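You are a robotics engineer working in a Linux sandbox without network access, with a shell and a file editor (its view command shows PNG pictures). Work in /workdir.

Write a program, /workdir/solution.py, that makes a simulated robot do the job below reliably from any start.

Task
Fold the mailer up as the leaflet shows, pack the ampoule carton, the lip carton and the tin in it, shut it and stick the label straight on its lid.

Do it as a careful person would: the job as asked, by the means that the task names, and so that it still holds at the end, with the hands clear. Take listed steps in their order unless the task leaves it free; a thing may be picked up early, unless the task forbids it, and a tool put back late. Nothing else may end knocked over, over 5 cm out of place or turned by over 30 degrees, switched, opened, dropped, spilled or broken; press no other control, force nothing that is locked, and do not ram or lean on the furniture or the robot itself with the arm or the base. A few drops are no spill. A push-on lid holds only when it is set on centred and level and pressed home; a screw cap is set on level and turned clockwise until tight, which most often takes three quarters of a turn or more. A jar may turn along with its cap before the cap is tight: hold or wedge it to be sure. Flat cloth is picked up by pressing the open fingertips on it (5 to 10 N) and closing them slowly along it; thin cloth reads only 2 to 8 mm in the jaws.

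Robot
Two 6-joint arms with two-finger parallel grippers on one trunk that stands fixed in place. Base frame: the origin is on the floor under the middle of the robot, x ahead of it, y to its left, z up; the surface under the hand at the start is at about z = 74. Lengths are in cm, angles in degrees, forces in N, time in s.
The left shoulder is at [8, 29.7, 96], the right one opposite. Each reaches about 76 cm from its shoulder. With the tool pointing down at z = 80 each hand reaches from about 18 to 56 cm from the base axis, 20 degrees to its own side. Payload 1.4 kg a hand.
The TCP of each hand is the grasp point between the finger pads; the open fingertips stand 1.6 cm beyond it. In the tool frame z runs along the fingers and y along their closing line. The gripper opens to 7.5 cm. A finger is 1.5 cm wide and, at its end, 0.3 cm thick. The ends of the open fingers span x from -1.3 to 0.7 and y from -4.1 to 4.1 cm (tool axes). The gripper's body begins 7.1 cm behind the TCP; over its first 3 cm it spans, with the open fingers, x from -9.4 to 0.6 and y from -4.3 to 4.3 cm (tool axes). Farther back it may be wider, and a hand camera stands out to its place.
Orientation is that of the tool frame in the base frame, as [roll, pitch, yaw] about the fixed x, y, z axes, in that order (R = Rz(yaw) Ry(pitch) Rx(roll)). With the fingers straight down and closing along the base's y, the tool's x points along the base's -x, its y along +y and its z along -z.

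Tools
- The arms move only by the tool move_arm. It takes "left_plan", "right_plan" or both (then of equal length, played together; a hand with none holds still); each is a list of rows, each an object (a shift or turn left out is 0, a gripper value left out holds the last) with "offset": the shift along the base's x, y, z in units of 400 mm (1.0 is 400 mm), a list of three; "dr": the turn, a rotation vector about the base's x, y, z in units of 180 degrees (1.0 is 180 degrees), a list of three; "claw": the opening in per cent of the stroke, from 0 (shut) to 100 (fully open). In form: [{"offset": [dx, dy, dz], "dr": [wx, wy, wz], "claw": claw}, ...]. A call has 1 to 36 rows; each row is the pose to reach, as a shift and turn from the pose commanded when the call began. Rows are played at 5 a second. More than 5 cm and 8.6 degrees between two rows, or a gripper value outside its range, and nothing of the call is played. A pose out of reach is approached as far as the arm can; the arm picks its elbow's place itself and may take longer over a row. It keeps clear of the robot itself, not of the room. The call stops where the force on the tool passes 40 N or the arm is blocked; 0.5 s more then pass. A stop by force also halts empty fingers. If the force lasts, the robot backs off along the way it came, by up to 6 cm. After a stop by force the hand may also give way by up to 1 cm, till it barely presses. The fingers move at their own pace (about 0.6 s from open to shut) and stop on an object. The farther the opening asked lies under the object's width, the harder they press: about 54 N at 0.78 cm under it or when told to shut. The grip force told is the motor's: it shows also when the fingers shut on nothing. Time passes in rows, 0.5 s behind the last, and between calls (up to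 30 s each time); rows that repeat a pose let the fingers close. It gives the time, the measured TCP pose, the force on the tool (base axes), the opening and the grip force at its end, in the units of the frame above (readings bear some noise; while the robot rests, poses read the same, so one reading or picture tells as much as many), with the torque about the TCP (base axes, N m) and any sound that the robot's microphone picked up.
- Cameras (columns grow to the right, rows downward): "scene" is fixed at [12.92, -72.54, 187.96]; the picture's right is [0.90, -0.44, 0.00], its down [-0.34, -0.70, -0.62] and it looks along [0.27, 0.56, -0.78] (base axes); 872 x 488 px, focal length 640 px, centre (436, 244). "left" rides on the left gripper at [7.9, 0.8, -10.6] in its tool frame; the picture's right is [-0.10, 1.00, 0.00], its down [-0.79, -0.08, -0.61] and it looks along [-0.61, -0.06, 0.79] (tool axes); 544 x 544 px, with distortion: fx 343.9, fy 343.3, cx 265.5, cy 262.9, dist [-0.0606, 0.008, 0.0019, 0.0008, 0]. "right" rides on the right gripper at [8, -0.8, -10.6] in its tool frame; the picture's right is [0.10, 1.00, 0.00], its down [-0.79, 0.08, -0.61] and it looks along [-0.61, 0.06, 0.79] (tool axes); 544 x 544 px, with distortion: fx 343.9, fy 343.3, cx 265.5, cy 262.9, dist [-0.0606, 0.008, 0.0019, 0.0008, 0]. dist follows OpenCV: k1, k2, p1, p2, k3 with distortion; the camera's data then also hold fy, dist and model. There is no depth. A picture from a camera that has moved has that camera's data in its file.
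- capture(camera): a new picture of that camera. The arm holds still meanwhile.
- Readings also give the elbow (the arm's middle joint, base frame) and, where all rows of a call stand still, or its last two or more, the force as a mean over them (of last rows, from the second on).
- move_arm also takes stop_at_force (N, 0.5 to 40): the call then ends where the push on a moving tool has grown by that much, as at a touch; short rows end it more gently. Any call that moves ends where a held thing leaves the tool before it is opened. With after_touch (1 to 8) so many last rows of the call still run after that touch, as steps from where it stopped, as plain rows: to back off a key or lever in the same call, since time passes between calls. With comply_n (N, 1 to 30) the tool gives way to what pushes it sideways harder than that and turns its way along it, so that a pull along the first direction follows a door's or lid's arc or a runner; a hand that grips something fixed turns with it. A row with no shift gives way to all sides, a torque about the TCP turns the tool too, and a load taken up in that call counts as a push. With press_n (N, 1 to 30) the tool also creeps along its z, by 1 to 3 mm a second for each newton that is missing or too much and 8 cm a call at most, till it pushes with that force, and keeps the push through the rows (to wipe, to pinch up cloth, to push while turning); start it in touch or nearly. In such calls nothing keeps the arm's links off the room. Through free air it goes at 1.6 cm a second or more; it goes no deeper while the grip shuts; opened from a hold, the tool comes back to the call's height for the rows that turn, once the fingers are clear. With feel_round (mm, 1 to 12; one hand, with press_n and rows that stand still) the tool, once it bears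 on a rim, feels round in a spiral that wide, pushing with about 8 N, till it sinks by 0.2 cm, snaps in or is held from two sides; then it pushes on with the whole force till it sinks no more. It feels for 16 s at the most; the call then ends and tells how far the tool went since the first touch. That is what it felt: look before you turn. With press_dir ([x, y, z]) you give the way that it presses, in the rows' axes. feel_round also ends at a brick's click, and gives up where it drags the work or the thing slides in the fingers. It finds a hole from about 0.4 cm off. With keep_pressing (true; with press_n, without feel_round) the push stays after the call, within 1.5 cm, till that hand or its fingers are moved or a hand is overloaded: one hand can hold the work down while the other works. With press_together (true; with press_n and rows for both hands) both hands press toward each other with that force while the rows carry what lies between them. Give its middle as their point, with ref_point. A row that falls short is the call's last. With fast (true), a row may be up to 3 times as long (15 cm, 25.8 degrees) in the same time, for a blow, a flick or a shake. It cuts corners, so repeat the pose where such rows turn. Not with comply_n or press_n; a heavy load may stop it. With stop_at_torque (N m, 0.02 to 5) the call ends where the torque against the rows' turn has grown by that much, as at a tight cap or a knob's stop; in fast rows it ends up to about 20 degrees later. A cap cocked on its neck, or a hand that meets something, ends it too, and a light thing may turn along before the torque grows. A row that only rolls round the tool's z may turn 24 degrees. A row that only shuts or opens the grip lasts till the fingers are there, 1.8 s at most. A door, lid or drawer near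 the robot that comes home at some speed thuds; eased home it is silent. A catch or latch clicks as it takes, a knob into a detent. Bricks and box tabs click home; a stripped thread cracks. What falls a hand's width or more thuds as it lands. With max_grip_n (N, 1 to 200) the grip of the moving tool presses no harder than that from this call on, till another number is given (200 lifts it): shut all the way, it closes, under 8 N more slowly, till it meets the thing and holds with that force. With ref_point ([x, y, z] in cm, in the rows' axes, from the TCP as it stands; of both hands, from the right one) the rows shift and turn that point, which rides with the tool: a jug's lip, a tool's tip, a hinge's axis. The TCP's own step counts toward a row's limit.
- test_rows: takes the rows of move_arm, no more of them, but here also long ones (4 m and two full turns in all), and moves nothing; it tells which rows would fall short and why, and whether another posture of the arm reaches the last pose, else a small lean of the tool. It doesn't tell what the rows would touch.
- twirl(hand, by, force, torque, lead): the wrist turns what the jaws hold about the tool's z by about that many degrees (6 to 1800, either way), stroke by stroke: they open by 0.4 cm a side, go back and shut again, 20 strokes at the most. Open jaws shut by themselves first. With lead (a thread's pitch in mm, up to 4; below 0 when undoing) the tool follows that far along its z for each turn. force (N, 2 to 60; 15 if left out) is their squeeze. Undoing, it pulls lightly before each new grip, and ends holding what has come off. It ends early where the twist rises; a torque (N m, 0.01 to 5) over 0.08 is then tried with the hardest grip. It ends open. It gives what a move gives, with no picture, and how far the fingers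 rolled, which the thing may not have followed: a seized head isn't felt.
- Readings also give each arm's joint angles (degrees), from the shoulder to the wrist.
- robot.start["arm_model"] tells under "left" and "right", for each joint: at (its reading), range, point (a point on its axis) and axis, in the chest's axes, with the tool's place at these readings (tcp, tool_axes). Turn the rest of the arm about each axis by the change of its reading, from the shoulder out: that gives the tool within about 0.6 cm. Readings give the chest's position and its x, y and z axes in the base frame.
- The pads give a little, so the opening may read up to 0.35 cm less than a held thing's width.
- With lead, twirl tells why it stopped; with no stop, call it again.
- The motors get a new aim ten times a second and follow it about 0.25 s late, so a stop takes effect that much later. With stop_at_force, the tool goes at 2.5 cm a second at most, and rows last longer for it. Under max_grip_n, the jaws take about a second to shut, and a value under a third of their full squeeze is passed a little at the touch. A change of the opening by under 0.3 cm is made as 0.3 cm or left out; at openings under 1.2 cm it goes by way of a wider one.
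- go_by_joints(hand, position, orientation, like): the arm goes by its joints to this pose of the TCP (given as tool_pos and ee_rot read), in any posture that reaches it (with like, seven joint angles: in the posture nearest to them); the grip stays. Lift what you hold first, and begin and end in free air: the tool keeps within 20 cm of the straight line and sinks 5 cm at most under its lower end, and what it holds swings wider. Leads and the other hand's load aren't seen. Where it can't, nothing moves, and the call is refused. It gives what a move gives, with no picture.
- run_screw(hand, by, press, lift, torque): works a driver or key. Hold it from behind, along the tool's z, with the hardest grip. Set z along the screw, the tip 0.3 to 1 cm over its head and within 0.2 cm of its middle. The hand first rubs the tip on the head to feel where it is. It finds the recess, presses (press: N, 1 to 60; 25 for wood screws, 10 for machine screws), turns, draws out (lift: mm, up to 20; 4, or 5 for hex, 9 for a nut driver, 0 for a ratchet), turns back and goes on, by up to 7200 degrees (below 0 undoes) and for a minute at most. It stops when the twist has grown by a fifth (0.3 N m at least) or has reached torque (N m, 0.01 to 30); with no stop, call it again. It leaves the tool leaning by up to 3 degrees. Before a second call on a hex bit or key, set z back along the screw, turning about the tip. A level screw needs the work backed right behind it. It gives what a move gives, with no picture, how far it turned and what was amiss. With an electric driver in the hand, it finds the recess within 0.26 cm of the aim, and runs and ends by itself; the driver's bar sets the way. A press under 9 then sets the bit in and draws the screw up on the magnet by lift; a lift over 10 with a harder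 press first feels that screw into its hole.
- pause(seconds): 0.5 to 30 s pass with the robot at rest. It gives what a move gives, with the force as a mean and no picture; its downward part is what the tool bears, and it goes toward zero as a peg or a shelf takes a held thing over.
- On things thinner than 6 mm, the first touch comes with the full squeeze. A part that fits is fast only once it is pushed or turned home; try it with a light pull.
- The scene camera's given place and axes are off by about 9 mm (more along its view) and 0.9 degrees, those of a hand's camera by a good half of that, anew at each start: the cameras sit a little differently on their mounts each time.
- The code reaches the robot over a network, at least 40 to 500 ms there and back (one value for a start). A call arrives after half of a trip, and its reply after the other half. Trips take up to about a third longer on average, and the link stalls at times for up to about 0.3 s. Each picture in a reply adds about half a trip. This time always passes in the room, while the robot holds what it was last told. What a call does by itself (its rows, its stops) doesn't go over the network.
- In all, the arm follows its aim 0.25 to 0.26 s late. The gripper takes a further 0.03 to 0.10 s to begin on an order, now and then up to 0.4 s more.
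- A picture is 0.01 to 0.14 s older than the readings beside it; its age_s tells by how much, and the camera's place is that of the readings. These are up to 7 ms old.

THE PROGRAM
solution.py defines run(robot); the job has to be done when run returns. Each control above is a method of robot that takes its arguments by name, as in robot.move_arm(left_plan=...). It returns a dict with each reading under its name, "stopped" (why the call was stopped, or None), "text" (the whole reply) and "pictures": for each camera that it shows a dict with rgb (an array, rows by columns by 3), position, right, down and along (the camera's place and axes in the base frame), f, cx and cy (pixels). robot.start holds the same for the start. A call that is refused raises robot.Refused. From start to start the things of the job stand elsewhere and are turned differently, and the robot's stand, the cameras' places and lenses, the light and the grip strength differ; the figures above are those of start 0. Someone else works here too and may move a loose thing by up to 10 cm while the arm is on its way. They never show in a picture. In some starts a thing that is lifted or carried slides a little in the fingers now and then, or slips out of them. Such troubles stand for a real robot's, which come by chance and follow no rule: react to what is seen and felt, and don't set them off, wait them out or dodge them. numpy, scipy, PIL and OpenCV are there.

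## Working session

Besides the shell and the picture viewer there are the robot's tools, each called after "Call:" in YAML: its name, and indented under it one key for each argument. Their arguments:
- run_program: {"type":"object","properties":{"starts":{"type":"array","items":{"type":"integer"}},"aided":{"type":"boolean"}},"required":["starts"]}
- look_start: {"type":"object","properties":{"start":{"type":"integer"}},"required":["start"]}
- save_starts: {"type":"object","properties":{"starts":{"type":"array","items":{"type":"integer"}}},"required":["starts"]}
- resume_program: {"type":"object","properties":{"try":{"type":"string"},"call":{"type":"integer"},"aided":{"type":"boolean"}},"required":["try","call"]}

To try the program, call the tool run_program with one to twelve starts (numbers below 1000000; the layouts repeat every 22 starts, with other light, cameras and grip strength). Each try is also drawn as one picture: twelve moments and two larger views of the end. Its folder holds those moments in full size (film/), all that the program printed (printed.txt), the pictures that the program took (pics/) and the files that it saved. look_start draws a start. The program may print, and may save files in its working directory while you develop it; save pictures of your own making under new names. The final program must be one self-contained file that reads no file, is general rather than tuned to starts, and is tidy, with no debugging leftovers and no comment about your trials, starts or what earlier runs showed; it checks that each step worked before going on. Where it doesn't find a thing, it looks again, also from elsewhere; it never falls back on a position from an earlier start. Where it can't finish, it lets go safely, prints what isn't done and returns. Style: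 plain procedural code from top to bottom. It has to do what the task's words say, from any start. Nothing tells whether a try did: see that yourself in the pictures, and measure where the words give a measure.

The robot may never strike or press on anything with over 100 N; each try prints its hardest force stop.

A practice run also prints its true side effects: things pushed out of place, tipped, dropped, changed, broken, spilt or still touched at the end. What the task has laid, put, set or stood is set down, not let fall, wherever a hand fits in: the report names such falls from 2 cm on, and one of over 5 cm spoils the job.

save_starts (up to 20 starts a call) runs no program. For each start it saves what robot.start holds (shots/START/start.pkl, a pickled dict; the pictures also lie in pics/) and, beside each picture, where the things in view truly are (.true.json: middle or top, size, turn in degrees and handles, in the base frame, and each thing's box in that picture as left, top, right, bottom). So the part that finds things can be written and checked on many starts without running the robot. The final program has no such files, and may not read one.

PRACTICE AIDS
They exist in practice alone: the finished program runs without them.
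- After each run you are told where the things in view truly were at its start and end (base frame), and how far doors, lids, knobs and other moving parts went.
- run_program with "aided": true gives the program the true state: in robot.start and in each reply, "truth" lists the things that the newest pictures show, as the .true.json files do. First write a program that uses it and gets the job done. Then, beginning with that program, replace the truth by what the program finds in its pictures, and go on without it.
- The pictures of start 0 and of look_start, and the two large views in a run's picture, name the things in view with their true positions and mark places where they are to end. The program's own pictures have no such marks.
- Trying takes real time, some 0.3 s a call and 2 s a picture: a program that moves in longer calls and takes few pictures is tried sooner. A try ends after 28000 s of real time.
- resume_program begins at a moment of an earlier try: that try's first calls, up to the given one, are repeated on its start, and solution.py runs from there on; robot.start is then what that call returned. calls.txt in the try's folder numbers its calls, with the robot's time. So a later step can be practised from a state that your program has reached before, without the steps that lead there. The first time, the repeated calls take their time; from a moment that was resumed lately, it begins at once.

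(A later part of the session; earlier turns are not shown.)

Call:
run_program:
  starts: [1,2,4,5,6,8,10,12,25,9,16,18]
  aided: true

```text
start 1: the program crashed; ended at 539 s after 317 calls; force stops 0; side effects: gift ampoule is still touched; picture: runs/079_start1/film.png
truly, at the start (base frame, cm): mailer middle [40.7, -3.7, 74.1], turned -99.0 degrees; ampoule carton middle [54.5, 28.5, 75.2], turned -88.0 degrees; mailer inside top [41.1, -3.8, 74.3], turned -99.0 degrees; lip carton middle [36.5, 28.5, 75.2], turned -88.0 degrees; tin middle [43.8, 28.5, 75.2], turned -90.0 degrees; label middle [47.0, -42.6, 81.5], turned -90.0 degrees; label feeder middle [51.3, -42.6, 77.7], turned -90.0 degrees; mailer right inner wall middle [37.5, -24.7, 74.1], turned to 0.0 degrees (shut 90.0, open 0.0); mailer right wall top middle [38.1, -21.0, 74.1], turned to 0.0 degrees (shut 90.0, open 0.0); goods tray middle [47.0, 28.5, 74.6], turned -90.0 degrees; mailer right outer wall middle [38.7, -17.3, 74.1], turned to -0.0 degrees (shut 90.0, open 0.0); mailer right front ear middle [30.0, -14.8, 74.1], turned to -0.0 degrees (shut 90.0, open 0.0); mailer right back ear middle [47.6, -17.4, 74.1], turned to 0.0 degrees (shut 90.0, open 0.0); mailer left inner wall middle [43.9, 17.2, 74.1], turned to 0.0 degrees (shut 90.0, open 0.0); mailer left front ear middle [33.8, 10.0, 74.1], turned to -0.0 degrees (shut 90.0, open 0.0); mailer left wall top middle [43.4, 13.6, 74.1], turned to 0.0 degrees (shut 90.0, open 0.0)
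truly, at the end (base frame, cm): mailer middle [38.9, 0.7, 74.1], turned -89.0 degrees; ampoule carton middle [54.3, 28.9, 83.3], turned -89.0 degrees; mailer inside top [39.3, 0.7, 74.3], turned -89.0 degrees; lip carton middle [36.5, 28.5, 75.2], turned -88.0 degrees; tin middle [43.8, 28.5, 75.2], turned -90.0 degrees; label middle [47.0, -42.6, 81.5], turned -90.0 degrees; goods tray middle [47.0, 28.5, 74.6], turned -90.0 degrees; mailer left lid wing middle [44.5, 12.5, 86.4], turned to 1.0 degrees (shut 90.0, open 0.0); mailer right lid wing middle [44.8, -10.9, 86.4], turned to 0.2 degrees (shut 90.0, open 0.0); mailer left wall top middle [38.8, 10.7, 81.0], turned to 81.5 degrees (shut 90.0, open 0.0); mailer left outer wall middle [38.8, 11.1, 77.6], turned to 89.6 degrees (shut 90.0, open 0.0); mailer left inner wall middle [38.8, 10.4, 77.7], turned to 97.8 degrees (shut 90.0, open 0.0); mailer right wall top middle [39.0, -9.3, 81.0], turned to 88.2 degrees (shut 90.0, open 0.0); mailer right front ear middle [35.8, -9.3, 77.4], turned to 89.5 degrees (shut 90.0, open 0.0); mailer right outer wall middle [39.0, -9.6, 77.6], turned to 89.6 degrees (shut 90.0, open 0.0); mailer right inner wall middle [39.0, -8.9, 77.6], turned to 91.2 degrees (shut 90.0, open 0.0)
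truly, parts that move: mailer right inner wall turns from 90 (shut) to 0 (open) degrees: 0 at the start, 0 to 107 on the way, 91.2 at the end; mailer right wall top turns from 90 (shut) to 0 (open) degrees: 0 at the start, 0 to 89.1 on the way, 88.2 at the end; mailer right outer wall turns from 90 (shut) to 0 (open) degrees: -0 at the start, -0 to 90.4 on the way, 89.6 at the end; mailer right front ear turns from 90 (shut) to 0 (open) degrees: -0 at the start, -76.1 to 172 on the way, 89.5 at the end; mailer right back ear turns from 90 (shut) to 0 (open) degrees: 0 at the start, 0 to 172 on the way, 89.6 at the end; mailer left inner wall turns from 90 (shut) to 0 (open) degrees: 0 at the start, 0 to 111.1 on the way, 97.8 at the end; mailer left front ear turns from 90 (shut) to 0 (open) degrees: -0 at the start, -76.1 to 172 on the way, 89.5 at the end; mailer left wall top turns from 90 (shut) to 0 (open) degrees: 0 at the start, 0 to 86.5 on the way, 81.5 at the end
Traceback (most recent call last):
  File "solution.py", line 2464, in run
    try: _run(robot); log('END', S.reply['time_s'], angles(S.reply), {k: (T[k]['centre'], T[k]['yaw']) for k in (*GOODS, 'label') if k in T})
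         ~~~~^^^^^^^
  File "solution.py", line 2271, in run
    see_through(*stage)
    ~~~~~~~~~~~^^^^^^^^
  File "solution.py", line 2253, in see_through
    if not take_step():
           ~~~~~~~~~^^
  File "solution.py", line 1913, in pack_next
    if inside_by(name, search_for(name, [lay_good(next(iter(S.held)), name)])[0]) < 0:
                                         ~~~~~~~~^^^^^^^^^^^^^^^^^^^^^^^^^^
  File "solution.py", line 2415, in g
    if not DRY and sys._getframe(1).f_code.co_name.endswith('_next'): checkpoint('%03d_%s' % (S.robot.n + BASE, name))
                                                                      ~~~~~~~~~~^^^^^^^^^^^^^^^^^^^^^^^^^^^^^^^^^^^^^^
  File "solution.py", line 2316, in checkpoint
    if not DRY: pickle.dump((S.robot.n + BASE, state(), T), open(f'cp_{name}.pkl', 'wb'))
                                               ~~~~~^^
  File "solution.py", line 2313, in state
    def state(skip=()): return pickle.loads(pickle.dumps({k: (v if k not in ('aim', 'sent') else {h: tuple(w) for h, w in v.items()}) for k, v in vars(S).items() if k not in ('robot', 'reply', 'views', 'held', *skip)} | {'held': {h: tuple(w) for h, w in S.held.items()}}))
                                            ~~~~~~~~~~~~^^^^^^^^^^^^^^^^^^^^^^^^^^^^^^^^^^^^^^^^^^^^^^^^^^^^^^^^^^^^^^^^^^^^^^^^^^^^^^^^^^^^^^^^^^^^^^^^^^^^^^^^^^^^^^^^^^^^^^^^^^^^^^^^^^^^^^^^^^^^^^^^^^^^^^^^^^^^^^^^^^^^^^^^^^^^^^^^^^^^^^^^^^^^^^^^^^^^^^^^^^^^^^^^^^^^^^^
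_pickle.PicklingError: Can't pickle <class '<run_path>.Way'>: import of module '<run_path>' failed

start 2: the program crashed; ended at 576 s after 367 calls; force stops 0; side effects: gift ampoule is still touched; picture: runs/079_start2/film.png
truly, at the start (base frame, cm): mailer middle [33.9, -6.2, 74.1], turned -92.0 degrees; ampoule carton middle [49.5, 28.5, 75.2], turned -88.0 degrees; mailer inside top [34.3, -6.2, 74.3], turned -92.0 degrees; lip carton middle [31.5, 28.5, 75.2], turned -88.0 degrees; tin middle [38.8, 28.5, 75.2], turned -90.0 degrees; label middle [41.7, -43.3, 81.5], turned -69.0 degrees; mailer front wall middle [24.9, -5.9, 74.1], turned to 0.0 degrees (shut 90.0, open 0.0); mailer right front ear middle [24.6, -18.4, 74.1], turned to -0.0 degrees (shut 90.0, open 0.0); mailer left inner wall middle [34.7, 15.0, 74.1], turned to 0.0 degrees (shut 90.0, open 0.0); mailer left wall top middle [34.5, 11.3, 74.1], turned to 0.0 degrees (shut 90.0, open 0.0); mailer right outer wall middle [33.4, -19.9, 74.1], turned to -0.0 degrees (shut 90.0, open 0.0); mailer left front ear middle [25.5, 6.6, 74.1], turned to -0.0 degrees (shut 90.0, open 0.0); mailer left outer wall middle [34.4, 7.6, 74.1], turned to -0.0 degrees (shut 90.0, open 0.0); mailer back wall middle [43.0, -6.5, 74.1], turned to -0.0 degrees (shut 90.0, open 0.0); mailer right wall top middle [33.3, -23.6, 74.1], turned to 0.0 degrees (shut 90.0, open 0.0); mailer right back ear middle [42.4, -19.0, 74.1], turned to 0.0 degrees (shut 90.0, open 0.0)
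truly, at the end (base frame, cm): mailer middle [39.2, 0.3, 74.1], turned -90.0 degrees; ampoule carton middle [49.4, 28.7, 83.7], turned -89.0 degrees; mailer inside top [39.6, 0.3, 74.3], turned -90.0 degrees; lip carton middle [31.5, 28.5, 75.2], turned -88.0 degrees; tin middle [38.8, 28.5, 75.2], turned -90.0 degrees; label middle [41.7, -43.3, 81.5], turned -69.0 degrees; goods tray middle [42.0, 28.5, 74.6], turned -90.0 degrees; mailer left lid wing middle [45.0, 12.0, 86.4], turned to 0.1 degrees (shut 90.0, open 0.0); mailer left wall top middle [39.3, 10.3, 81.0], turned to 81.5 degrees (shut 90.0, open 0.0); mailer left outer wall middle [39.3, 10.6, 77.6], turned to 89.6 degrees (shut 90.0, open 0.0); mailer left inner wall middle [39.3, 9.9, 77.7], turned to 97.9 degrees (shut 90.0, open 0.0); mailer right lid wing middle [44.9, -11.5, 86.4], turned to 0.1 degrees (shut 90.0, open 0.0); mailer right wall top middle [39.1, -9.7, 80.9], turned to 90.8 degrees (shut 90.0, open 0.0); mailer right front ear middle [36.0, -9.7, 77.4], turned to 89.5 degrees (shut 90.0, open 0.0); mailer right outer wall middle [39.1, -10.1, 77.6], turned to 89.6 degrees (shut 90.0, open 0.0); mailer right inner wall middle [39.1, -9.3, 77.6], turned to 88.6 degrees (shut 90.0, open 0.0)
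truly, parts that move: mailer front wall turns from 90 (shut) to 0 (open) degrees: 0 at the start, 0 to 161 on the way, 89.4 at the end; mailer right front ear turns from 90 (shut) to 0 (open) degrees: -0 at the start, -76.4 to 172 on the way, 89.5 at the end; mailer left inner wall turns from 90 (shut) to 0 (open) degrees: 0 at the start, 0 to 110.3 on the way, 97.9 at the end; mailer left wall top turns from 90 (shut) to 0 (open) degrees: 0 at the start, 0 to 85.2 on the way, 81.5 at the end; mailer right outer wall turns from 90 (shut) to 0 (open) degrees: -0 at the start, -0 to 90.4 on the way, 89.6 at the end; mailer left front ear turns from 90 (shut) to 0 (open) degrees: -0 at the start, -76.4 to 172 on the way, 89.5 at the end; mailer left outer wall turns from 90 (shut) to 0 (open) degrees: -0 at the start, -0 to 90.4 on the way, 89.6 at the end; mailer back wall turns from 90 (shut) to 0 (open) degrees: -0 at the start, -0.1 to 89.4 on the way, 89.4 at the end
Traceback (most recent call last):
  File "solution.py", line 2464, in run
    try: _run(robot); log('END', S.reply['time_s'], angles(S.reply), {k: (T[k]['centre'], T[k]['yaw']) for k in (*GOODS, 'label') if k in T})
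         ~~~~^^^^^^^
  File "solution.py", line 2271, in run
    see_through(*stage)
    ~~~~~~~~~~~^^^^^^^^
  File "solution.py", line 2253, in see_through
    if not take_step():
           ~~~~~~~~~^^
  File "solution.py", line 1913, in pack_next
    if inside_by(name, search_for(name, [lay_good(next(iter(S.held)), name)])[0]) < 0:
                                         ~~~~~~~~^^^^^^^^^^^^^^^^^^^^^^^^^^
  File "solution.py", line 2415, in g
    if not DRY and sys._getframe(1).f_code.co_name.endswith('_next'): checkpoint('%03d_%s' % (S.robot.n + BASE, name))
                                                                      ~~~~~~~~~~^^^^^^^^^^^^^^^^^^^^^^^^^^^^^^^^^^^^^^
  File "solution.py", line 2316, in checkpoint
    if not DRY: pickle.dump((S.robot.n + BASE, state(), T), open(f'cp_{name}.pkl', 'wb'))
                                               ~~~~~^^
  File "solution.py", line 2313, in state
    def state(skip=()): return pickle.loads(pickle.dumps({k: (v if k not in ('aim', 'sent') else {h: tuple(w) for h, w in v.items()}) for k, v in vars(S).items() if k not in ('robot', 'reply', 'views', 'held', *skip)} | {'held': {h: tuple(w) for h, w in S.held.items()}}))
                                            ~~~~~~~~~~~~^^^^^^^^^^^^^^^^^^^^^^^^^^^^^^^^^^^^^^^^^^^^^^^^^^^^^^^^^^^^^^^^^^^^^^^^^^^^^^^^^^^^^^^^^^^^^^^^^^^^^^^^^^^^^^^^^^^^^^^^^^^^^^^^^^^^^^^^^^^^^^^^^^^^^^^^^^^^^^^^^^^^^^^^^^^^^^^^^^^^^^^^^^^^^^^^^^^^^^^^^^^^^^^^^^^^^^^
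_pickle.PicklingError: Can't pickle <class '<run_path>.Way'>: import of module '<run_path>' failed

start 4: the program crashed; ended at 840 s after 483 calls; force stops 19, the hardest at 40 N; side effects: gift ampoule is still touched; picture: runs/079_start4/film.png
truly, at the start (base frame, cm): mailer middle [38.0, 5.7, 74.1], turned -65.0 degrees; ampoule carton middle [54.7, 38.7, 75.2], turned -90.0 degrees; mailer inside top [38.4, 5.9, 74.3], turned -65.0 degrees; lip carton middle [36.8, 39.3, 75.2], turned -90.0 degrees; tin middle [44.1, 39.0, 75.2], turned -92.0 degrees; label middle [47.1, -34.2, 81.5], turned -70.0 degrees; label feeder middle [51.2, -32.8, 77.7], turned -70.0 degrees; mailer left inner wall middle [29.0, 24.9, 74.1], turned to 0.0 degrees (shut 90.0, open 0.0); mailer left wall top middle [30.5, 21.5, 74.1], turned to 0.0 degrees (shut 90.0, open 0.0); mailer left outer wall middle [32.1, 18.2, 74.1], turned to -0.0 degrees (shut 90.0, open 0.0); mailer left back ear middle [40.7, 20.9, 74.1], turned to 0.0 degrees (shut 90.0, open 0.0); goods tray middle [47.3, 38.9, 74.6], turned -92.0 degrees; mailer left lid wing middle [49.2, 24.0, 74.1], turned to 0.0 degrees (shut 90.0, open 0.0); mailer left front ear middle [24.6, 13.2, 74.1], turned to -0.0 degrees (shut 90.0, open 0.0); mailer right front ear middle [35.4, -9.4, 74.1], turned to -0.0 degrees (shut 90.0, open 0.0); mailer right inner wall middle [47.1, -13.4, 74.1], turned to 0.0 degrees (shut 90.0, open 0.0)
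truly, at the end (base frame, cm): mailer middle [38.8, 1.9, 74.1], turned -90.0 degrees; ampoule carton middle [54.5, 38.6, 83.4], turned -90.0 degrees; mailer inside top [39.2, 1.9, 74.3], turned -90.0 degrees; lip carton middle [36.8, 39.3, 75.2], turned -90.0 degrees; tin middle [44.1, 39.0, 75.2], turned -92.0 degrees; label middle [47.1, -34.2, 81.5], turned -70.0 degrees; goods tray middle [47.3, 38.9, 74.6], turned -92.0 degrees; mailer right lid wing middle [44.6, -9.9, 86.4], turned to 0.1 degrees (shut 90.0, open 0.0); mailer right wall top middle [38.8, -8.1, 81.0], turned to 90.3 degrees (shut 90.0, open 0.0); mailer right front ear middle [35.6, -8.1, 77.4], turned to 89.5 degrees (shut 90.0, open 0.0); mailer left lid wing middle [44.7, 13.6, 86.4], turned to 0.4 degrees (shut 90.0, open 0.0); mailer right outer wall middle [38.8, -8.5, 77.6], turned to 89.6 degrees (shut 90.0, open 0.0); label feeder middle [51.2, -32.8, 77.7], turned -70.0 degrees; mailer left wall top middle [38.9, 11.9, 81.0], turned to 85.8 degrees (shut 90.0, open 0.0); mailer left outer wall middle [38.9, 12.2, 77.6], turned to 89.6 degrees (shut 90.0, open 0.0); mailer left inner wall middle [38.9, 11.5, 77.7], turned to 93.5 degrees (shut 90.0, open 0.0)
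truly, parts that move: mailer left inner wall turns from 90 (shut) to 0 (open) degrees: 0 at the start, -0.1 to 106.2 on the way, 93.5 at the end; mailer left wall top turns from 90 (shut) to 0 (open) degrees: 0 at the start, 0 to 88.4 on the way, 85.8 at the end; mailer left outer wall turns from 90 (shut) to 0 (open) degrees: -0 at the start, -0.2 to 90.4 on the way, 89.6 at the end; mailer left back ear turns from 90 (shut) to 0 (open) degrees: 0 at the start, 0 to 172 on the way, 89.5 at the end; mailer left lid wing turns from 90 (shut) to 0 (open) degrees: 0 at the start, 0 to 0.6 on the way, 0.4 at the end; mailer left front ear turns from 90 (shut) to 0 (open) degrees: -0 at the start, -75.8 to 172 on the way, 89.5 at the end; mailer right front ear turns from 90 (shut) to 0 (open) degrees: -0 at the start, -75.8 to 172 on the way, 89.5 at the end; mailer right inner wall turns from 90 (shut) to 0 (open) degrees: 0 at the start, -0.3 to 105.8 on the way, 89.1 at the end
Trying again, as the front wall did not come off the table.
Trying again, as the front wall did not come off the table.
Traceback (most recent call last):
  File "solution.py", line 2464, in run
    try: _run(robot); log('END', S.reply['time_s'], angles(S.reply), {k: (T[k]['centre'], T[k]['yaw']) for k in (*GOODS, 'label') if k in T})
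         ~~~~^^^^^^^
  File "solution.py", line 2271, in run
    see_through(*stage)
    ~~~~~~~~~~~^^^^^^^^
  File "solution.py", line 2253, in see_through
    if not take_step():
           ~~~~~~~~~^^
  File "solution.py", line 1913, in pack_next
    if inside_by(name, search_for(name, [lay_good(next(iter(S.held)), name)])[0]) < 0:
                                         ~~~~~~~~^^^^^^^^^^^^^^^^^^^^^^^^^^
  File "solution.py", line 2415, in g
    if not DRY and sys._getframe(1).f_code.co_name.endswith('_next'): checkpoint('%03d_%s' % (S.robot.n + BASE, name))
                                                                      ~~~~~~~~~~^^^^^^^^^^^^^^^^^^^^^^^^^^^^^^^^^^^^^^
  File "solution.py", line 2316, in checkpoint
    if not DRY: pickle.dump((S.robot.n + BASE, state(), T), open(f'cp_{name}.pkl', 'wb'))
                                               ~~~~~^^
  File "solution.py", line 2313, in state
    def state(skip=()): return pickle.loads(pickle.dumps({k: (v if k not in ('aim', 'sent') else {h: tuple(w) for h, w in v.items()}) for k, v in vars(S).items() if k not in ('robot', 'reply', 'views', 'held', *skip)} | {'held': {h: tuple(w) for h, w in S.held.items()}}))
                                            ~~~~~~~~~~~~^^^^^^^^^^^^^^^^^^^^^^^^^^^^^^^^^^^^^^^^^^^^^^^^^^^^^^^^^^^^^^^^^^^^^^^^^^^^^^^^^^^^^^^^^^^^^^^^^^^^^^^^^^^^^^^^^^^^^^^^^^^^^^^^^^^^^^^^^^^^^^^^^^^^^^^^^^^^^^^^^^^^^^^^^^^^^^^^^^^^^^^^^^^^^^^^^^^^^^^^^^^^^^^^^^^^^^^
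_pickle.PicklingError: Can't pickle <class '<run_path>.Way'>: import of module '<run_path>' failed

start 5: the program crashed; ended at 539 s after 312 calls; force stops 0; side effects: gift ampoule is still touched; picture: runs/079_start5/film.png
truly, at the start (base frame, cm): mailer middle [44.5, -6.1, 74.1], turned -65.0 degrees; ampoule carton middle [59.2, 28.7, 75.2], turned -88.0 degrees; mailer inside top [44.9, -5.9, 74.3], turned -65.0 degrees; lip carton middle [41.2, 28.7, 75.2], turned -88.0 degrees; tin middle [48.5, 28.7, 75.2], turned -90.0 degrees; label middle [51.3, -42.8, 81.5], turned -88.0 degrees; label feeder middle [55.6, -42.6, 77.7], turned -88.0 degrees; mailer right front ear middle [41.8, -21.2, 74.1], turned to -0.0 degrees (shut 90.0, open 0.0); mailer right inner wall middle [53.6, -25.2, 74.1], turned to 0.0 degrees (shut 90.0, open 0.0); mailer right wall top middle [52.0, -21.9, 74.1], turned to 0.0 degrees (shut 90.0, open 0.0); goods tray middle [51.7, 28.7, 74.6], turned -90.0 degrees; mailer right outer wall middle [50.4, -18.5, 74.1], turned to -0.0 degrees (shut 90.0, open 0.0); mailer front wall middle [36.3, -9.9, 74.1], turned to 0.0 degrees (shut 90.0, open 0.0); mailer left inner wall middle [35.4, 13.1, 74.1], turned to 0.0 degrees (shut 90.0, open 0.0)
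truly, at the end (base frame, cm): mailer middle [36.6, 1.0, 74.1], turned -90.0 degrees; ampoule carton middle [58.9, 29.0, 83.4], turned -89.0 degrees; mailer inside top [37.0, 1.0, 74.3], turned -90.0 degrees; lip carton middle [41.2, 28.7, 75.2], turned -88.0 degrees; tin middle [48.5, 28.7, 75.2], turned -90.0 degrees; label middle [51.3, -42.8, 81.5], turned -88.0 degrees; goods tray middle [51.7, 28.7, 74.6], turned -90.0 degrees; mailer right lid wing middle [42.4, -10.7, 86.4], turned to 0.6 degrees (shut 90.0, open 0.0); mailer left lid wing middle [42.4, 12.7, 86.4], turned to 0.1 degrees (shut 90.0, open 0.0); mailer right wall top middle [36.6, -9.0, 81.0], turned to 89.9 degrees (shut 90.0, open 0.0); mailer right front ear middle [33.4, -9.0, 77.4], turned to 89.5 degrees (shut 90.0, open 0.0); mailer right outer wall middle [36.6, -9.3, 77.6], turned to 89.6 degrees (shut 90.0, open 0.0); mailer left wall top middle [36.6, 11.0, 81.0], turned to 79.3 degrees (shut 90.0, open 0.0); mailer left inner wall middle [36.6, 10.7, 77.7], turned to 100.0 degrees (shut 90.0, open 0.0); mailer tuck flap middle [42.5, 1.0, 95.0], turned to 0.0 degrees (shut 90.0, open 0.0); mailer lid middle [42.4, 1.0, 86.4], turned to 0.1 degrees (shut 90.0, open 0.0)
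truly, parts that move: mailer right front ear turns from 90 (shut) to 0 (open) degrees: -0 at the start, -69.9 to 172 on the way, 89.5 at the end; mailer right inner wall turns from 90 (shut) to 0 (open) degrees: 0 at the start, 0 to 105.9 on the way, 89.5 at the end; mailer right wall top turns from 90 (shut) to 0 (open) degrees: 0 at the start, -0.1 to 90.5 on the way, 89.9 at the end; mailer right outer wall turns from 90 (shut) to 0 (open) degrees: -0 at the start, -0 to 90.4 on the way, 89.6 at the end; mailer front wall turns from 90 (shut) to 0 (open) degrees: 0 at the start, 0 to 159.5 on the way, 89.3 at the end; mailer left inner wall turns from 90 (shut) to 0 (open) degrees: 0 at the start, 0 to 110.1 on the way, 100 at the end; mailer left wall top turns from 90 (shut) to 0 (open) degrees: 0 at the start, 0 to 82 on the way, 79.3 at the end; mailer left outer wall turns from 90 (shut) to 0 (open) degrees: -0 at the start, -0 to 90.4 on the way, 89.7 at the end
Traceback (most recent call last):
  File "solution.py", line 2464, in run
    try: _run(robot); log('END', S.reply['time_s'], angles(S.reply), {k: (T[k]['centre'], T[k]['yaw']) for k in (*GOODS, 'label') if k in T})
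         ~~~~^^^^^^^
  File "solution.py", line 2271, in run
    see_through(*stage)
    ~~~~~~~~~~~^^^^^^^^
  File "solution.py", line 2253, in see_through
    if not take_step():
           ~~~~~~~~~^^
  File "solution.py", line 1913, in pack_next
    if inside_by(name, search_for(name, [lay_good(next(iter(S.held)), name)])[0]) < 0:
                                         ~~~~~~~~^^^^^^^^^^^^^^^^^^^^^^^^^^
  File "solution.py", line 2415, in g
    if not DRY and sys._getframe(1).f_code.co_name.endswith('_next'): checkpoint('%03d_%s' % (S.robot.n + BASE, name))
                                                                      ~~~~~~~~~~^^^^^^^^^^^^^^^^^^^^^^^^^^^^^^^^^^^^^^
  File "solution.py", line 2316, in checkpoint
    if not DRY: pickle.dump((S.robot.n + BASE, state(), T), open(f'cp_{name}.pkl', 'wb'))
                                               ~~~~~^^
  File "solution.py", line 2313, in state
    def state(skip=()): return pickle.loads(pickle.dumps({k: (v if k not in ('aim', 'sent') else {h: tuple(w) for h, w in v.items()}) for k, v in vars(S).items() if k not in ('robot', 'reply', 'views', 'held', *skip)} | {'held': {h: tuple(w) for h, w in S.held.items()}}))
                                            ~~~~~~~~~~~~^^^^^^^^^^^^^^^^^^^^^^^^^^^^^^^^^^^^^^^^^^^^^^^^^^^^^^^^^^^^^^^^^^^^^^^^^^^^^^^^^^^^^^^^^^^^^^^^^^^^^^^^^^^^^^^^^^^^^^^^^^^^^^^^^^^^^^^^^^^^^^^^^^^^^^^^^^^^^^^^^^^^^^^^^^^^^^^^^^^^^^^^^^^^^^^^^^^^^^^^^^^^^^^^^^^^^^^
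_pickle.PicklingError: Can't pickle <class '<run_path>.Way'>: import of module '<run_path>' failed

start 6: the program crashed; ended at 593 s after 344 calls; force stops 0; side effects: gift ampoule is still touched; picture: runs/079_start6/film.png
truly, at the start (base frame, cm): mailer middle [49.0, -19.3, 74.1], turned -46.0 degrees; ampoule carton middle [66.1, 18.6, 75.2], turned -81.0 degrees; mailer inside top [49.3, -19.0, 74.3], turned -46.0 degrees; lip carton middle [48.3, 16.4, 75.2], turned -81.0 degrees; tin middle [55.5, 17.3, 75.2], turned -83.0 degrees; label middle [56.7, -49.5, 81.5], turned -88.0 degrees; mailer left front ear middle [33.9, -16.4, 74.1], turned to -0.0 degrees (shut 90.0, open 0.0); mailer left wall top middle [36.9, -6.7, 74.1], turned to -0.0 degrees (shut 90.0, open 0.0); mailer left outer wall middle [39.5, -9.4, 74.1], turned to -0.0 degrees (shut 90.0, open 0.0); mailer left inner wall middle [34.4, -4.0, 74.1], turned to 0.0 degrees (shut 90.0, open 0.0); mailer front wall middle [42.5, -25.5, 74.1], turned to 0.0 degrees (shut 90.0, open 0.0); mailer left back ear middle [46.8, -4.1, 74.1], turned to 0.0 degrees (shut 90.0, open 0.0); mailer back wall middle [55.6, -13.0, 74.1], turned to -0.0 degrees (shut 90.0, open 0.0); mailer right front ear middle [51.2, -34.5, 74.1], turned to -0.0 degrees (shut 90.0, open 0.0); mailer left lid wing middle [53.9, 1.6, 74.1], turned to 0.0 degrees (shut 90.0, open 0.0); mailer right outer wall middle [58.5, -29.2, 74.1], turned to -0.0 degrees (shut 90.0, open 0.0)
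truly, at the end (base frame, cm): mailer middle [38.4, -2.8, 74.1], turned -91.0 degrees; ampoule carton middle [65.2, 19.8, 83.1], turned -90.0 degrees; mailer inside top [38.8, -2.8, 74.3], turned -91.0 degrees; tin middle [54.8, 20.3, 75.2], turned -92.0 degrees; label middle [56.7, -49.5, 81.5], turned -88.0 degrees; goods tray middle [58.0, 20.2, 74.6], turned -92.0 degrees; mailer right lid wing middle [44.1, -14.6, 86.4], turned to 0.2 degrees (shut 90.0, open 0.0); mailer right wall top middle [38.3, -12.9, 81.0], turned to 83.6 degrees (shut 90.0, open 0.0); mailer right front ear middle [35.1, -12.8, 77.4], turned to 89.5 degrees (shut 90.0, open 0.0); mailer right outer wall middle [38.3, -13.2, 77.6], turned to 89.6 degrees (shut 90.0, open 0.0); mailer right inner wall middle [38.3, -12.5, 77.7], turned to 95.7 degrees (shut 90.0, open 0.0); mailer left back ear middle [41.7, 7.1, 77.4], turned to 89.5 degrees (shut 90.0, open 0.0); mailer tuck flap middle [44.4, -2.9, 95.0], turned to -0.0 degrees (shut 90.0, open 0.0); mailer left inner wall middle [38.5, 6.8, 77.6], turned to 90.2 degrees (shut 90.0, open 0.0); mailer lid middle [44.3, -2.9, 86.4], turned to -0.2 degrees (shut 90.0, open 0.0); mailer front wall middle [32.7, -2.8, 77.5], turned to 89.2 degrees (shut 90.0, open 0.0)
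truly, parts that move: mailer left front ear turns from 90 (shut) to 0 (open) degrees: -0 at the start, -77.3 to 172 on the way, 89.5 at the end; mailer left wall top turns from 90 (shut) to 0 (open) degrees: -0 at the start, -0 to 91.9 on the way, 89.2 at the end; mailer left outer wall turns from 90 (shut) to 0 (open) degrees: -0 at the start, -0.2 to 90.4 on the way, 89.6 at the end; mailer left inner wall turns from 90 (shut) to 0 (open) degrees: 0 at the start, 0 to 110.5 on the way, 90.2 at the end; mailer front wall turns from 90 (shut) to 0 (open) degrees: 0 at the start, -2.9 to 161.2 on the way, 89.2 at the end; mailer left back ear turns from 90 (shut) to 0 (open) degrees: 0 at the start, 0 to 172 on the way, 89.5 at the end; mailer back wall turns from 90 (shut) to 0 (open) degrees: -0 at the start, -0.1 to 89.2 on the way, 89.2 at the end; mailer right front ear turns from 90 (shut) to 0 (open) degrees: -0 at the start, -77.3 to 172 on the way, 89.5 at the end
Traceback (most recent call last):
  File "solution.py", line 2464, in run
    try: _run(robot); log('END', S.reply['time_s'], angles(S.reply), {k: (T[k]['centre'], T[k]['yaw']) for k in (*GOODS, 'label') if k in T})
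         ~~~~^^^^^^^
  File "solution.py", line 2271, in run
    see_through(*stage)
    ~~~~~~~~~~~^^^^^^^^
  File "solution.py", line 2253, in see_through
    if not take_step():
           ~~~~~~~~~^^
  File "solution.py", line 1913, in pack_next
    if inside_by(name, search_for(name, [lay_good(next(iter(S.held)), name)])[0]) < 0:
                                         ~~~~~~~~^^^^^^^^^^^^^^^^^^^^^^^^^^
  File "solution.py", line 2415, in g
    if not DRY and sys._getframe(1).f_code.co_name.endswith('_next'): checkpoint('%03d_%s' % (S.robot.n + BASE, name))
                                                                      ~~~~~~~~~~^^^^^^^^^^^^^^^^^^^^^^^^^^^^^^^^^^^^^^
  File "solution.py", line 2316, in checkpoint
    if not DRY: pickle.dump((S.robot.n + BASE, state(), T), open(f'cp_{name}.pkl', 'wb'))
                                               ~~~~~^^
  File "solution.py", line 2313, in state
    def state(skip=()): return pickle.loads(pickle.dumps({k: (v if k not in ('aim', 'sent') else {h: tuple(w) for h, w in v.items()}) for k, v in vars(S).items() if k not in ('robot', 'reply', 'views', 'held', *skip)} | {'held': {h: tuple(w) for h, w in S.held.items()}}))
                                            ~~~~~~~~~~~~^^^^^^^^^^^^^^^^^^^^^^^^^^^^^^^^^^^^^^^^^^^^^^^^^^^^^^^^^^^^^^^^^^^^^^^^^^^^^^^^^^^^^^^^^^^^^^^^^^^^^^^^^^^^^^^^^^^^^^^^^^^^^^^^^^^^^^^^^^^^^^^^^^^^^^^^^^^^^^^^^^^^^^^^^^^^^^^^^^^^^^^^^^^^^^^^^^^^^^^^^^^^^^^^^^^^^^^
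_pickle.PicklingError: Can't pickle <class '<run_path>.Way'>: import of module '<run_path>' failed

start 8: the program ran to its end; ended at 398 s after 225 calls; force stops 22, the hardest at 40 N; side effects: none; picture: runs/079_start8/film.png
truly, at the start (base frame, cm): mailer middle [34.8, 1.2, 74.1], turned -107.0 degrees; ampoule carton middle [50.0, 38.9, 75.2], turned -83.0 degrees; mailer inside top [35.2, 1.0, 74.3], turned -107.0 degrees; lip carton middle [32.0, 37.4, 75.2], turned -83.0 degrees; tin middle [39.3, 38.0, 75.2], turned -85.0 degrees; label middle [41.4, -33.4, 81.5], turned -70.0 degrees; mailer front wall middle [26.1, 3.8, 74.1], turned to 0.0 degrees (shut 90.0, open 0.0); mailer right front ear middle [22.6, -8.2, 74.1], turned to -0.0 degrees (shut 90.0, open 0.0); goods tray middle [42.5, 38.3, 74.6], turned -85.0 degrees; mailer right outer wall middle [30.8, -12.0, 74.1], turned to -0.0 degrees (shut 90.0, open 0.0); mailer right wall top middle [29.7, -15.6, 74.1], turned to 0.0 degrees (shut 90.0, open 0.0); mailer left inner wall middle [40.9, 21.4, 74.1], turned to 0.0 degrees (shut 90.0, open 0.0); mailer back wall middle [43.5, -1.5, 74.1], turned to -0.0 degrees (shut 90.0, open 0.0); mailer right back ear middle [39.7, -13.4, 74.1], turned to 0.0 degrees (shut 90.0, open 0.0); mailer left wall top middle [39.8, 17.9, 74.1], turned to 0.0 degrees (shut 90.0, open 0.0); mailer right inner wall middle [28.7, -19.1, 74.1], turned to 0.0 degrees (shut 90.0, open 0.0)
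truly, at the end (base frame, cm): mailer middle [40.7, -0.4, 74.1], turned -80.0 degrees; ampoule carton middle [50.0, 38.9, 75.2], turned -83.0 degrees; mailer inside top [41.0, -0.3, 74.3], turned -80.0 degrees; lip carton middle [32.0, 37.4, 75.2], turned -83.0 degrees; tin middle [39.3, 38.0, 75.2], turned -85.0 degrees; label middle [41.4, -33.4, 81.5], turned -70.0 degrees; mailer left inner wall middle [36.8, 20.4, 74.2], turned to -0.1 degrees (shut 90.0, open 0.0); label feeder middle [45.5, -31.9, 77.7], turned -70.0 degrees; mailer left wall top middle [37.5, 16.8, 74.2], turned to -0.1 degrees (shut 90.0, open 0.0); mailer right front ear middle [34.2, -14.3, 74.4], turned to 0.5 degrees (shut 90.0, open 0.0); mailer right inner wall middle [44.5, -21.2, 74.2], turned to -0.3 degrees (shut 90.0, open 0.0); mailer left outer wall middle [38.1, 13.2, 74.2], turned to 0.5 degrees (shut 90.0, open 0.0); mailer right wall top middle [43.8, -17.6, 74.2], turned to -0.2 degrees (shut 90.0, open 0.0); goods tray middle [42.5, 38.3, 74.6], turned -85.0 degrees; mailer left front ear middle [29.6, 10.3, 74.4], turned to 0.7 degrees (shut 90.0, open 0.0); mailer right outer wall middle [43.2, -13.9, 74.2], turned to 0.3 degrees (shut 90.0, open 0.0)
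truly, parts that move: mailer front wall turns from 90 (shut) to 0 (open) degrees: 0 at the start, -0.1 to 12.6 on the way, 3.8 at the end; mailer right front ear turns from 90 (shut) to 0 (open) degrees: -0 at the start, -0 to 1.1 on the way, 0.5 at the end; mailer right outer wall turns from 90 (shut) to 0 (open) degrees: -0 at the start, -0 to 0.5 on the way, 0.3 at the end; mailer right wall top turns from 90 (shut) to 0 (open) degrees: 0 at the start, -0.3 to 0 on the way, -0.2 at the end; mailer left inner wall turns from 90 (shut) to 0 (open) degrees: 0 at the start, -0.1 to 0.4 on the way, -0.1 at the end; mailer back wall turns from 90 (shut) to 0 (open) degrees: -0 at the start, -0.2 to 3.3 on the way, 0 at the end; mailer right back ear turns from 90 (shut) to 0 (open) degrees: 0 at the start, 0 to 0.5 on the way, 0.4 at the end; mailer left wall top turns from 90 (shut) to 0 (open) degrees: 0 at the start, -0.1 to 0.5 on the way, -0.1 at the end
Trying again, as a hand was stopped on its way.
Trying again, as a hand was stopped on its way.
Trying again, as the front wall did not come off the table.
Stopped, as the front wall did not come off the table. Not done: folding the mailer, packing, shutting the lid, sticking the label on.

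start 10: the program crashed; ended at 765 s after 440 calls; force stops 7, the hardest at 40 N; side effects: gift ampoule is still touched; picture: runs/079_start10/film.png
truly, at the start (base frame, cm): mailer middle [41.5, 10.0, 74.1], turned 138.0 degrees; ampoule carton middle [49.7, 43.6, 75.2], turned -85.0 degrees; mailer inside top [41.2, 9.7, 74.3], turned 138.0 degrees; lip carton middle [31.7, 42.7, 75.2], turned -85.0 degrees; tin middle [39.0, 43.0, 75.2], turned -87.0 degrees; label middle [41.8, -27.6, 81.5], turned -81.0 degrees; label feeder middle [46.1, -27.0, 77.7], turned -81.0 degrees; mailer right front ear middle [38.3, 25.0, 74.1], turned to -0.0 degrees (shut 90.0, open 0.0); mailer right inner wall middle [25.9, 24.3, 74.1], turned to 0.0 degrees (shut 90.0, open 0.0); mailer right wall top middle [28.6, 21.8, 74.1], turned to 0.0 degrees (shut 90.0, open 0.0); mailer right outer wall middle [31.3, 19.3, 74.1], turned to -0.0 degrees (shut 90.0, open 0.0); goods tray middle [42.2, 43.2, 74.6], turned -87.0 degrees; mailer right back ear middle [26.2, 11.9, 74.1], turned to 0.0 degrees (shut 90.0, open 0.0); mailer front wall middle [47.6, 16.7, 74.1], turned to 0.0 degrees (shut 90.0, open 0.0); mailer left lid wing middle [38.0, -11.1, 74.1], turned to 0.0 degrees (shut 90.0, open 0.0); mailer tuck flap middle [23.6, -9.5, 74.1], turned to -0.0 degrees (shut 90.0, open 0.0)
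truly, at the end (base frame, cm): mailer middle [38.7, 3.3, 74.1], turned -90.0 degrees; ampoule carton middle [49.5, 43.8, 83.4], turned -84.0 degrees; mailer inside top [39.1, 3.3, 74.3], turned -90.0 degrees; lip carton middle [31.7, 42.6, 75.2], turned -86.0 degrees; tin middle [39.0, 42.9, 75.2], turned -88.0 degrees; label middle [45.8, -26.1, 81.5], turned -100.0 degrees; goods tray middle [42.2, 43.0, 74.6], turned -88.0 degrees; mailer right lid wing middle [44.5, -8.4, 86.4], turned to 0.6 degrees (shut 90.0, open 0.0); mailer right wall top middle [38.7, -6.7, 80.9], turned to 91.1 degrees (shut 90.0, open 0.0); label feeder middle [50.1, -26.9, 77.7], turned -100.0 degrees; mailer right front ear middle [35.6, -6.7, 77.4], turned to 89.5 degrees (shut 90.0, open 0.0); mailer right outer wall middle [38.7, -7.1, 77.6], turned to 89.6 degrees (shut 90.0, open 0.0); mailer left lid wing middle [44.5, 15.0, 86.4], turned to 0.2 degrees (shut 90.0, open 0.0); mailer left wall top middle [38.7, 13.3, 81.0], turned to 77.7 degrees (shut 90.0, open 0.0); mailer left inner wall middle [38.7, 12.9, 77.7], turned to 101.5 degrees (shut 90.0, open 0.0); mailer tuck flap middle [44.6, 3.3, 95.0], turned to 0.0 degrees (shut 90.0, open 0.0)
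truly, parts that move: mailer right front ear turns from 90 (shut) to 0 (open) degrees: -0 at the start, -74.1 to 172 on the way, 89.5 at the end; mailer right inner wall turns from 90 (shut) to 0 (open) degrees: 0 at the start, 0 to 104.8 on the way, 88.3 at the end; mailer right wall top turns from 90 (shut) to 0 (open) degrees: 0 at the start, -0.2 to 91.1 on the way, 91.1 at the end; mailer right outer wall turns from 90 (shut) to 0 (open) degrees: -0 at the start, -0 to 90.4 on the way, 89.6 at the end; mailer right back ear turns from 90 (shut) to 0 (open) degrees: 0 at the start, 0 to 172 on the way, 89.5 at the end; mailer front wall turns from 90 (shut) to 0 (open) degrees: 0 at the start, 0 to 160.3 on the way, 89.4 at the end; mailer left lid wing turns from 90 (shut) to 0 (open) degrees: 0 at the start, 0 to 0.3 on the way, 0.2 at the end; mailer tuck flap turns from 90 (shut) to 0 (open) degrees: -0 at the start, -0 to 0.2 on the way, 0 at the end
Trying again, as the front wall did not come off the table.
Traceback (most recent call last):
  File "solution.py", line 2464, in run
    try: _run(robot); log('END', S.reply['time_s'], angles(S.reply), {k: (T[k]['centre'], T[k]['yaw']) for k in (*GOODS, 'label') if k in T})
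         ~~~~^^^^^^^
  File "solution.py", line 2271, in run
    see_through(*stage)
    ~~~~~~~~~~~^^^^^^^^
  File "solution.py", line 2253, in see_through
    if not take_step():
           ~~~~~~~~~^^
  File "solution.py", line 1913, in pack_next
    if inside_by(name, search_for(name, [lay_good(next(iter(S.held)), name)])[0]) < 0:
                                         ~~~~~~~~^^^^^^^^^^^^^^^^^^^^^^^^^^
  File "solution.py", line 2415, in g
    if not DRY and sys._getframe(1).f_code.co_name.endswith('_next'): checkpoint('%03d_%s' % (S.robot.n + BASE, name))
                                                                      ~~~~~~~~~~^^^^^^^^^^^^^^^^^^^^^^^^^^^^^^^^^^^^^^
  File "solution.py", line 2316, in checkpoint
    if not DRY: pickle.dump((S.robot.n + BASE, state(), T), open(f'cp_{name}.pkl', 'wb'))
                                               ~~~~~^^
  File "solution.py", line 2313, in state
    def state(skip=()): return pickle.loads(pickle.dumps({k: (v if k not in ('aim', 'sent') else {h: tuple(w) for h, w in v.items()}) for k, v in vars(S).items() if k not in ('robot', 'reply', 'views', 'held', *skip)} | {'held': {h: tuple(w) for h, w in S.held.items()}}))
                                            ~~~~~~~~~~~~^^^^^^^^^^^^^^^^^^^^^^^^^^^^^^^^^^^^^^^^^^^^^^^^^^^^^^^^^^^^^^^^^^^^^^^^^^^^^^^^^^^^^^^^^^^^^^^^^^^^^^^^^^^^^^^^^^^^^^^^^^^^^^^^^^^^^^^^^^^^^^^^^^^^^^^^^^^^^^^^^^^^^^^^^^^^^^^^^^^^^^^^^^^^^^^^^^^^^^^^^^^^^^^^^^^^^^^
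_pickle.PicklingError: Can't pickle <class '<run_path>.Way'>: import of module '<run_path>' failed

start 12: the program crashed; ended at 520 s after 316 calls; force stops 2, the hardest at 40 N; side effects: gift ampoule is still touched; picture: runs/079_start12/film.png
truly, at the start (base frame, cm): mailer middle [47.5, 3.6, 74.1], turned -51.0 degrees; ampoule carton middle [58.2, 39.4, 75.2], turned -93.0 degrees; mailer inside top [47.8, 3.8, 74.3], turned -51.0 degrees; lip carton middle [40.3, 41.0, 75.2], turned -93.0 degrees; tin middle [47.6, 40.3, 75.2], turned -95.0 degrees; label middle [55.8, -28.7, 81.5], turned -79.0 degrees; mailer front wall middle [40.5, -2.1, 74.1], turned to 0.0 degrees (shut 90.0, open 0.0); mailer left front ear middle [32.7, 7.6, 74.1], turned to -0.0 degrees (shut 90.0, open 0.0); mailer right front ear middle [48.5, -11.8, 74.1], turned to -0.0 degrees (shut 90.0, open 0.0); mailer left outer wall middle [38.9, 14.2, 74.1], turned to -0.0 degrees (shut 90.0, open 0.0); mailer left wall top middle [36.5, 17.1, 74.1], turned to -0.0 degrees (shut 90.0, open 0.0); mailer left inner wall middle [34.2, 20.0, 74.1], turned to 0.0 degrees (shut 90.0, open 0.0); mailer right outer wall middle [56.2, -7.1, 74.1], turned to -0.0 degrees (shut 90.0, open 0.0); mailer left back ear middle [46.6, 18.9, 74.1], turned to 0.0 degrees (shut 90.0, open 0.0); mailer back wall middle [54.6, 9.3, 74.1], turned to -0.0 degrees (shut 90.0, open 0.0); mailer right wall top middle [58.6, -10.0, 74.1], turned to 0.0 degrees (shut 90.0, open 0.0)
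truly, at the end (base frame, cm): mailer middle [39.2, 2.6, 74.1], turned -90.0 degrees; ampoule carton middle [58.1, 39.4, 83.5], turned -93.0 degrees; mailer inside top [39.6, 2.6, 74.3], turned -90.0 degrees; lip carton middle [40.3, 41.0, 75.2], turned -93.0 degrees; tin middle [47.6, 40.3, 75.2], turned -95.0 degrees; label middle [55.1, -28.9, 81.5], turned -93.0 degrees; goods tray middle [50.7, 40.0, 74.6], turned -95.0 degrees; mailer right lid wing middle [44.9, -9.1, 86.4], turned to 0.4 degrees (shut 90.0, open 0.0); mailer right wall top middle [39.2, -7.4, 81.0], turned to 85.9 degrees (shut 90.0, open 0.0); mailer right front ear middle [36.0, -7.4, 77.4], turned to 89.5 degrees (shut 90.0, open 0.0); mailer right outer wall middle [39.2, -7.8, 77.6], turned to 89.6 degrees (shut 90.0, open 0.0); mailer right inner wall middle [39.2, -7.0, 77.7], turned to 93.5 degrees (shut 90.0, open 0.0); mailer left wall top middle [39.3, 12.6, 81.0], turned to 88.6 degrees (shut 90.0, open 0.0); mailer tuck flap middle [45.0, 2.6, 95.0], turned to 0.2 degrees (shut 90.0, open 0.0); mailer left inner wall middle [39.3, 12.2, 77.6], turned to 90.8 degrees (shut 90.0, open 0.0); mailer lid middle [45.0, 2.6, 86.4], turned to 0.3 degrees (shut 90.0, open 0.0)
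truly, parts that move: mailer front wall turns from 90 (shut) to 0 (open) degrees: 0 at the start, 0 to 161 on the way, 89.2 at the end; mailer left front ear turns from 90 (shut) to 0 (open) degrees: -0 at the start, -76.4 to 172 on the way, 89.5 at the end; mailer right front ear turns from 90 (shut) to 0 (open) degrees: -0 at the start, -76.4 to 172 on the way, 89.5 at the end; mailer left outer wall turns from 90 (shut) to 0 (open) degrees: -0 at the start, -0 to 90.3 on the way, 89.6 at the end; mailer left wall top turns from 90 (shut) to 0 (open) degrees: -0 at the start, -0 to 90.6 on the way, 88.6 at the end; mailer left inner wall turns from 90 (shut) to 0 (open) degrees: 0 at the start, 0 to 110.8 on the way, 90.8 at the end; mailer right outer wall turns from 90 (shut) to 0 (open) degrees: -0 at the start, -0 to 90.4 on the way, 89.6 at the end; mailer left back ear turns from 90 (shut) to 0 (open) degrees: 0 at the start, 0 to 172 on the way, 89.5 at the end
Traceback (most recent call last):
  File "solution.py", line 2464, in run
    try: _run(robot); log('END', S.reply['time_s'], angles(S.reply), {k: (T[k]['centre'], T[k]['yaw']) for k in (*GOODS, 'label') if k in T})
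         ~~~~^^^^^^^
  File "solution.py", line 2271, in run
    see_through(*stage)
    ~~~~~~~~~~~^^^^^^^^
  File "solution.py", line 2253, in see_through
    if not take_step():
           ~~~~~~~~~^^
  File "solution.py", line 1913, in pack_next
    if inside_by(name, search_for(name, [lay_good(next(iter(S.held)), name)])[0]) < 0:
                                         ~~~~~~~~^^^^^^^^^^^^^^^^^^^^^^^^^^
  File "solution.py", line 2415, in g
    if not DRY and sys._getframe(1).f_code.co_name.endswith('_next'): checkpoint('%03d_%s' % (S.robot.n + BASE, name))
                                                                      ~~~~~~~~~~^^^^^^^^^^^^^^^^^^^^^^^^^^^^^^^^^^^^^^
  File "solution.py", line 2316, in checkpoint
    if not DRY: pickle.dump((S.robot.n + BASE, state(), T), open(f'cp_{name}.pkl', 'wb'))
                                               ~~~~~^^
  File "solution.py", line 2313, in state
    def state(skip=()): return pickle.loads(pickle.dumps({k: (v if k not in ('aim', 'sent') else {h: tuple(w) for h, w in v.items()}) for k, v in vars(S).items() if k not in ('robot', 'reply', 'views', 'held', *skip)} | {'held': {h: tuple(w) for h, w in S.held.items()}}))
                                            ~~~~~~~~~~~~^^^^^^^^^^^^^^^^^^^^^^^^^^^^^^^^^^^^^^^^^^^^^^^^^^^^^^^^^^^^^^^^^^^^^^^^^^^^^^^^^^^^^^^^^^^^^^^^^^^^^^^^^^^^^^^^^^^^^^^^^^^^^^^^^^^^^^^^^^^^^^^^^^^^^^^^^^^^^^^^^^^^^^^^^^^^^^^^^^^^^^^^^^^^^^^^^^^^^^^^^^^^^^^^^^^^^^^
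_pickle.PicklingError: Can't pickle <class '<run_path>.Way'>: import of module '<run_path>' failed

start 25: the program crashed; ended at 682 s after 386 calls; force stops 0; side effects: gift ampoule is still touched; picture: runs/079_start25/film.png
truly, at the start (base frame, cm): mailer middle [33.4, -3.6, 74.1], turned -97.0 degrees; ampoule carton middle [31.8, 30.9, 75.2], turned 92.0 degrees; mailer inside top [33.8, -3.7, 74.3], turned -97.0 degrees; lip carton middle [49.8, 31.0, 75.2], turned 92.0 degrees; tin middle [42.5, 31.0, 75.2], turned 90.0 degrees; label middle [41.6, -39.6, 81.5], turned -84.0 degrees; mailer front wall middle [24.5, -2.5, 74.1], turned to 0.0 degrees (shut 90.0, open 0.0); mailer right front ear middle [23.0, -14.9, 74.1], turned to -0.0 degrees (shut 90.0, open 0.0); mailer right outer wall middle [31.7, -17.3, 74.1], turned to -0.0 degrees (shut 90.0, open 0.0); mailer right wall top middle [31.2, -21.0, 74.1], turned to 0.0 degrees (shut 90.0, open 0.0); mailer back wall middle [42.4, -4.8, 74.1], turned to -0.0 degrees (shut 90.0, open 0.0); mailer left front ear middle [26.2, 9.9, 74.1], turned to -0.0 degrees (shut 90.0, open 0.0); mailer right back ear middle [40.7, -17.2, 74.1], turned to 0.0 degrees (shut 90.0, open 0.0); mailer right inner wall middle [30.7, -24.6, 74.1], turned to 0.0 degrees (shut 90.0, open 0.0); mailer left outer wall middle [35.2, 10.0, 74.1], turned to -0.0 degrees (shut 90.0, open 0.0); mailer left wall top middle [35.6, 13.7, 74.1], turned to 0.0 degrees (shut 90.0, open 0.0)
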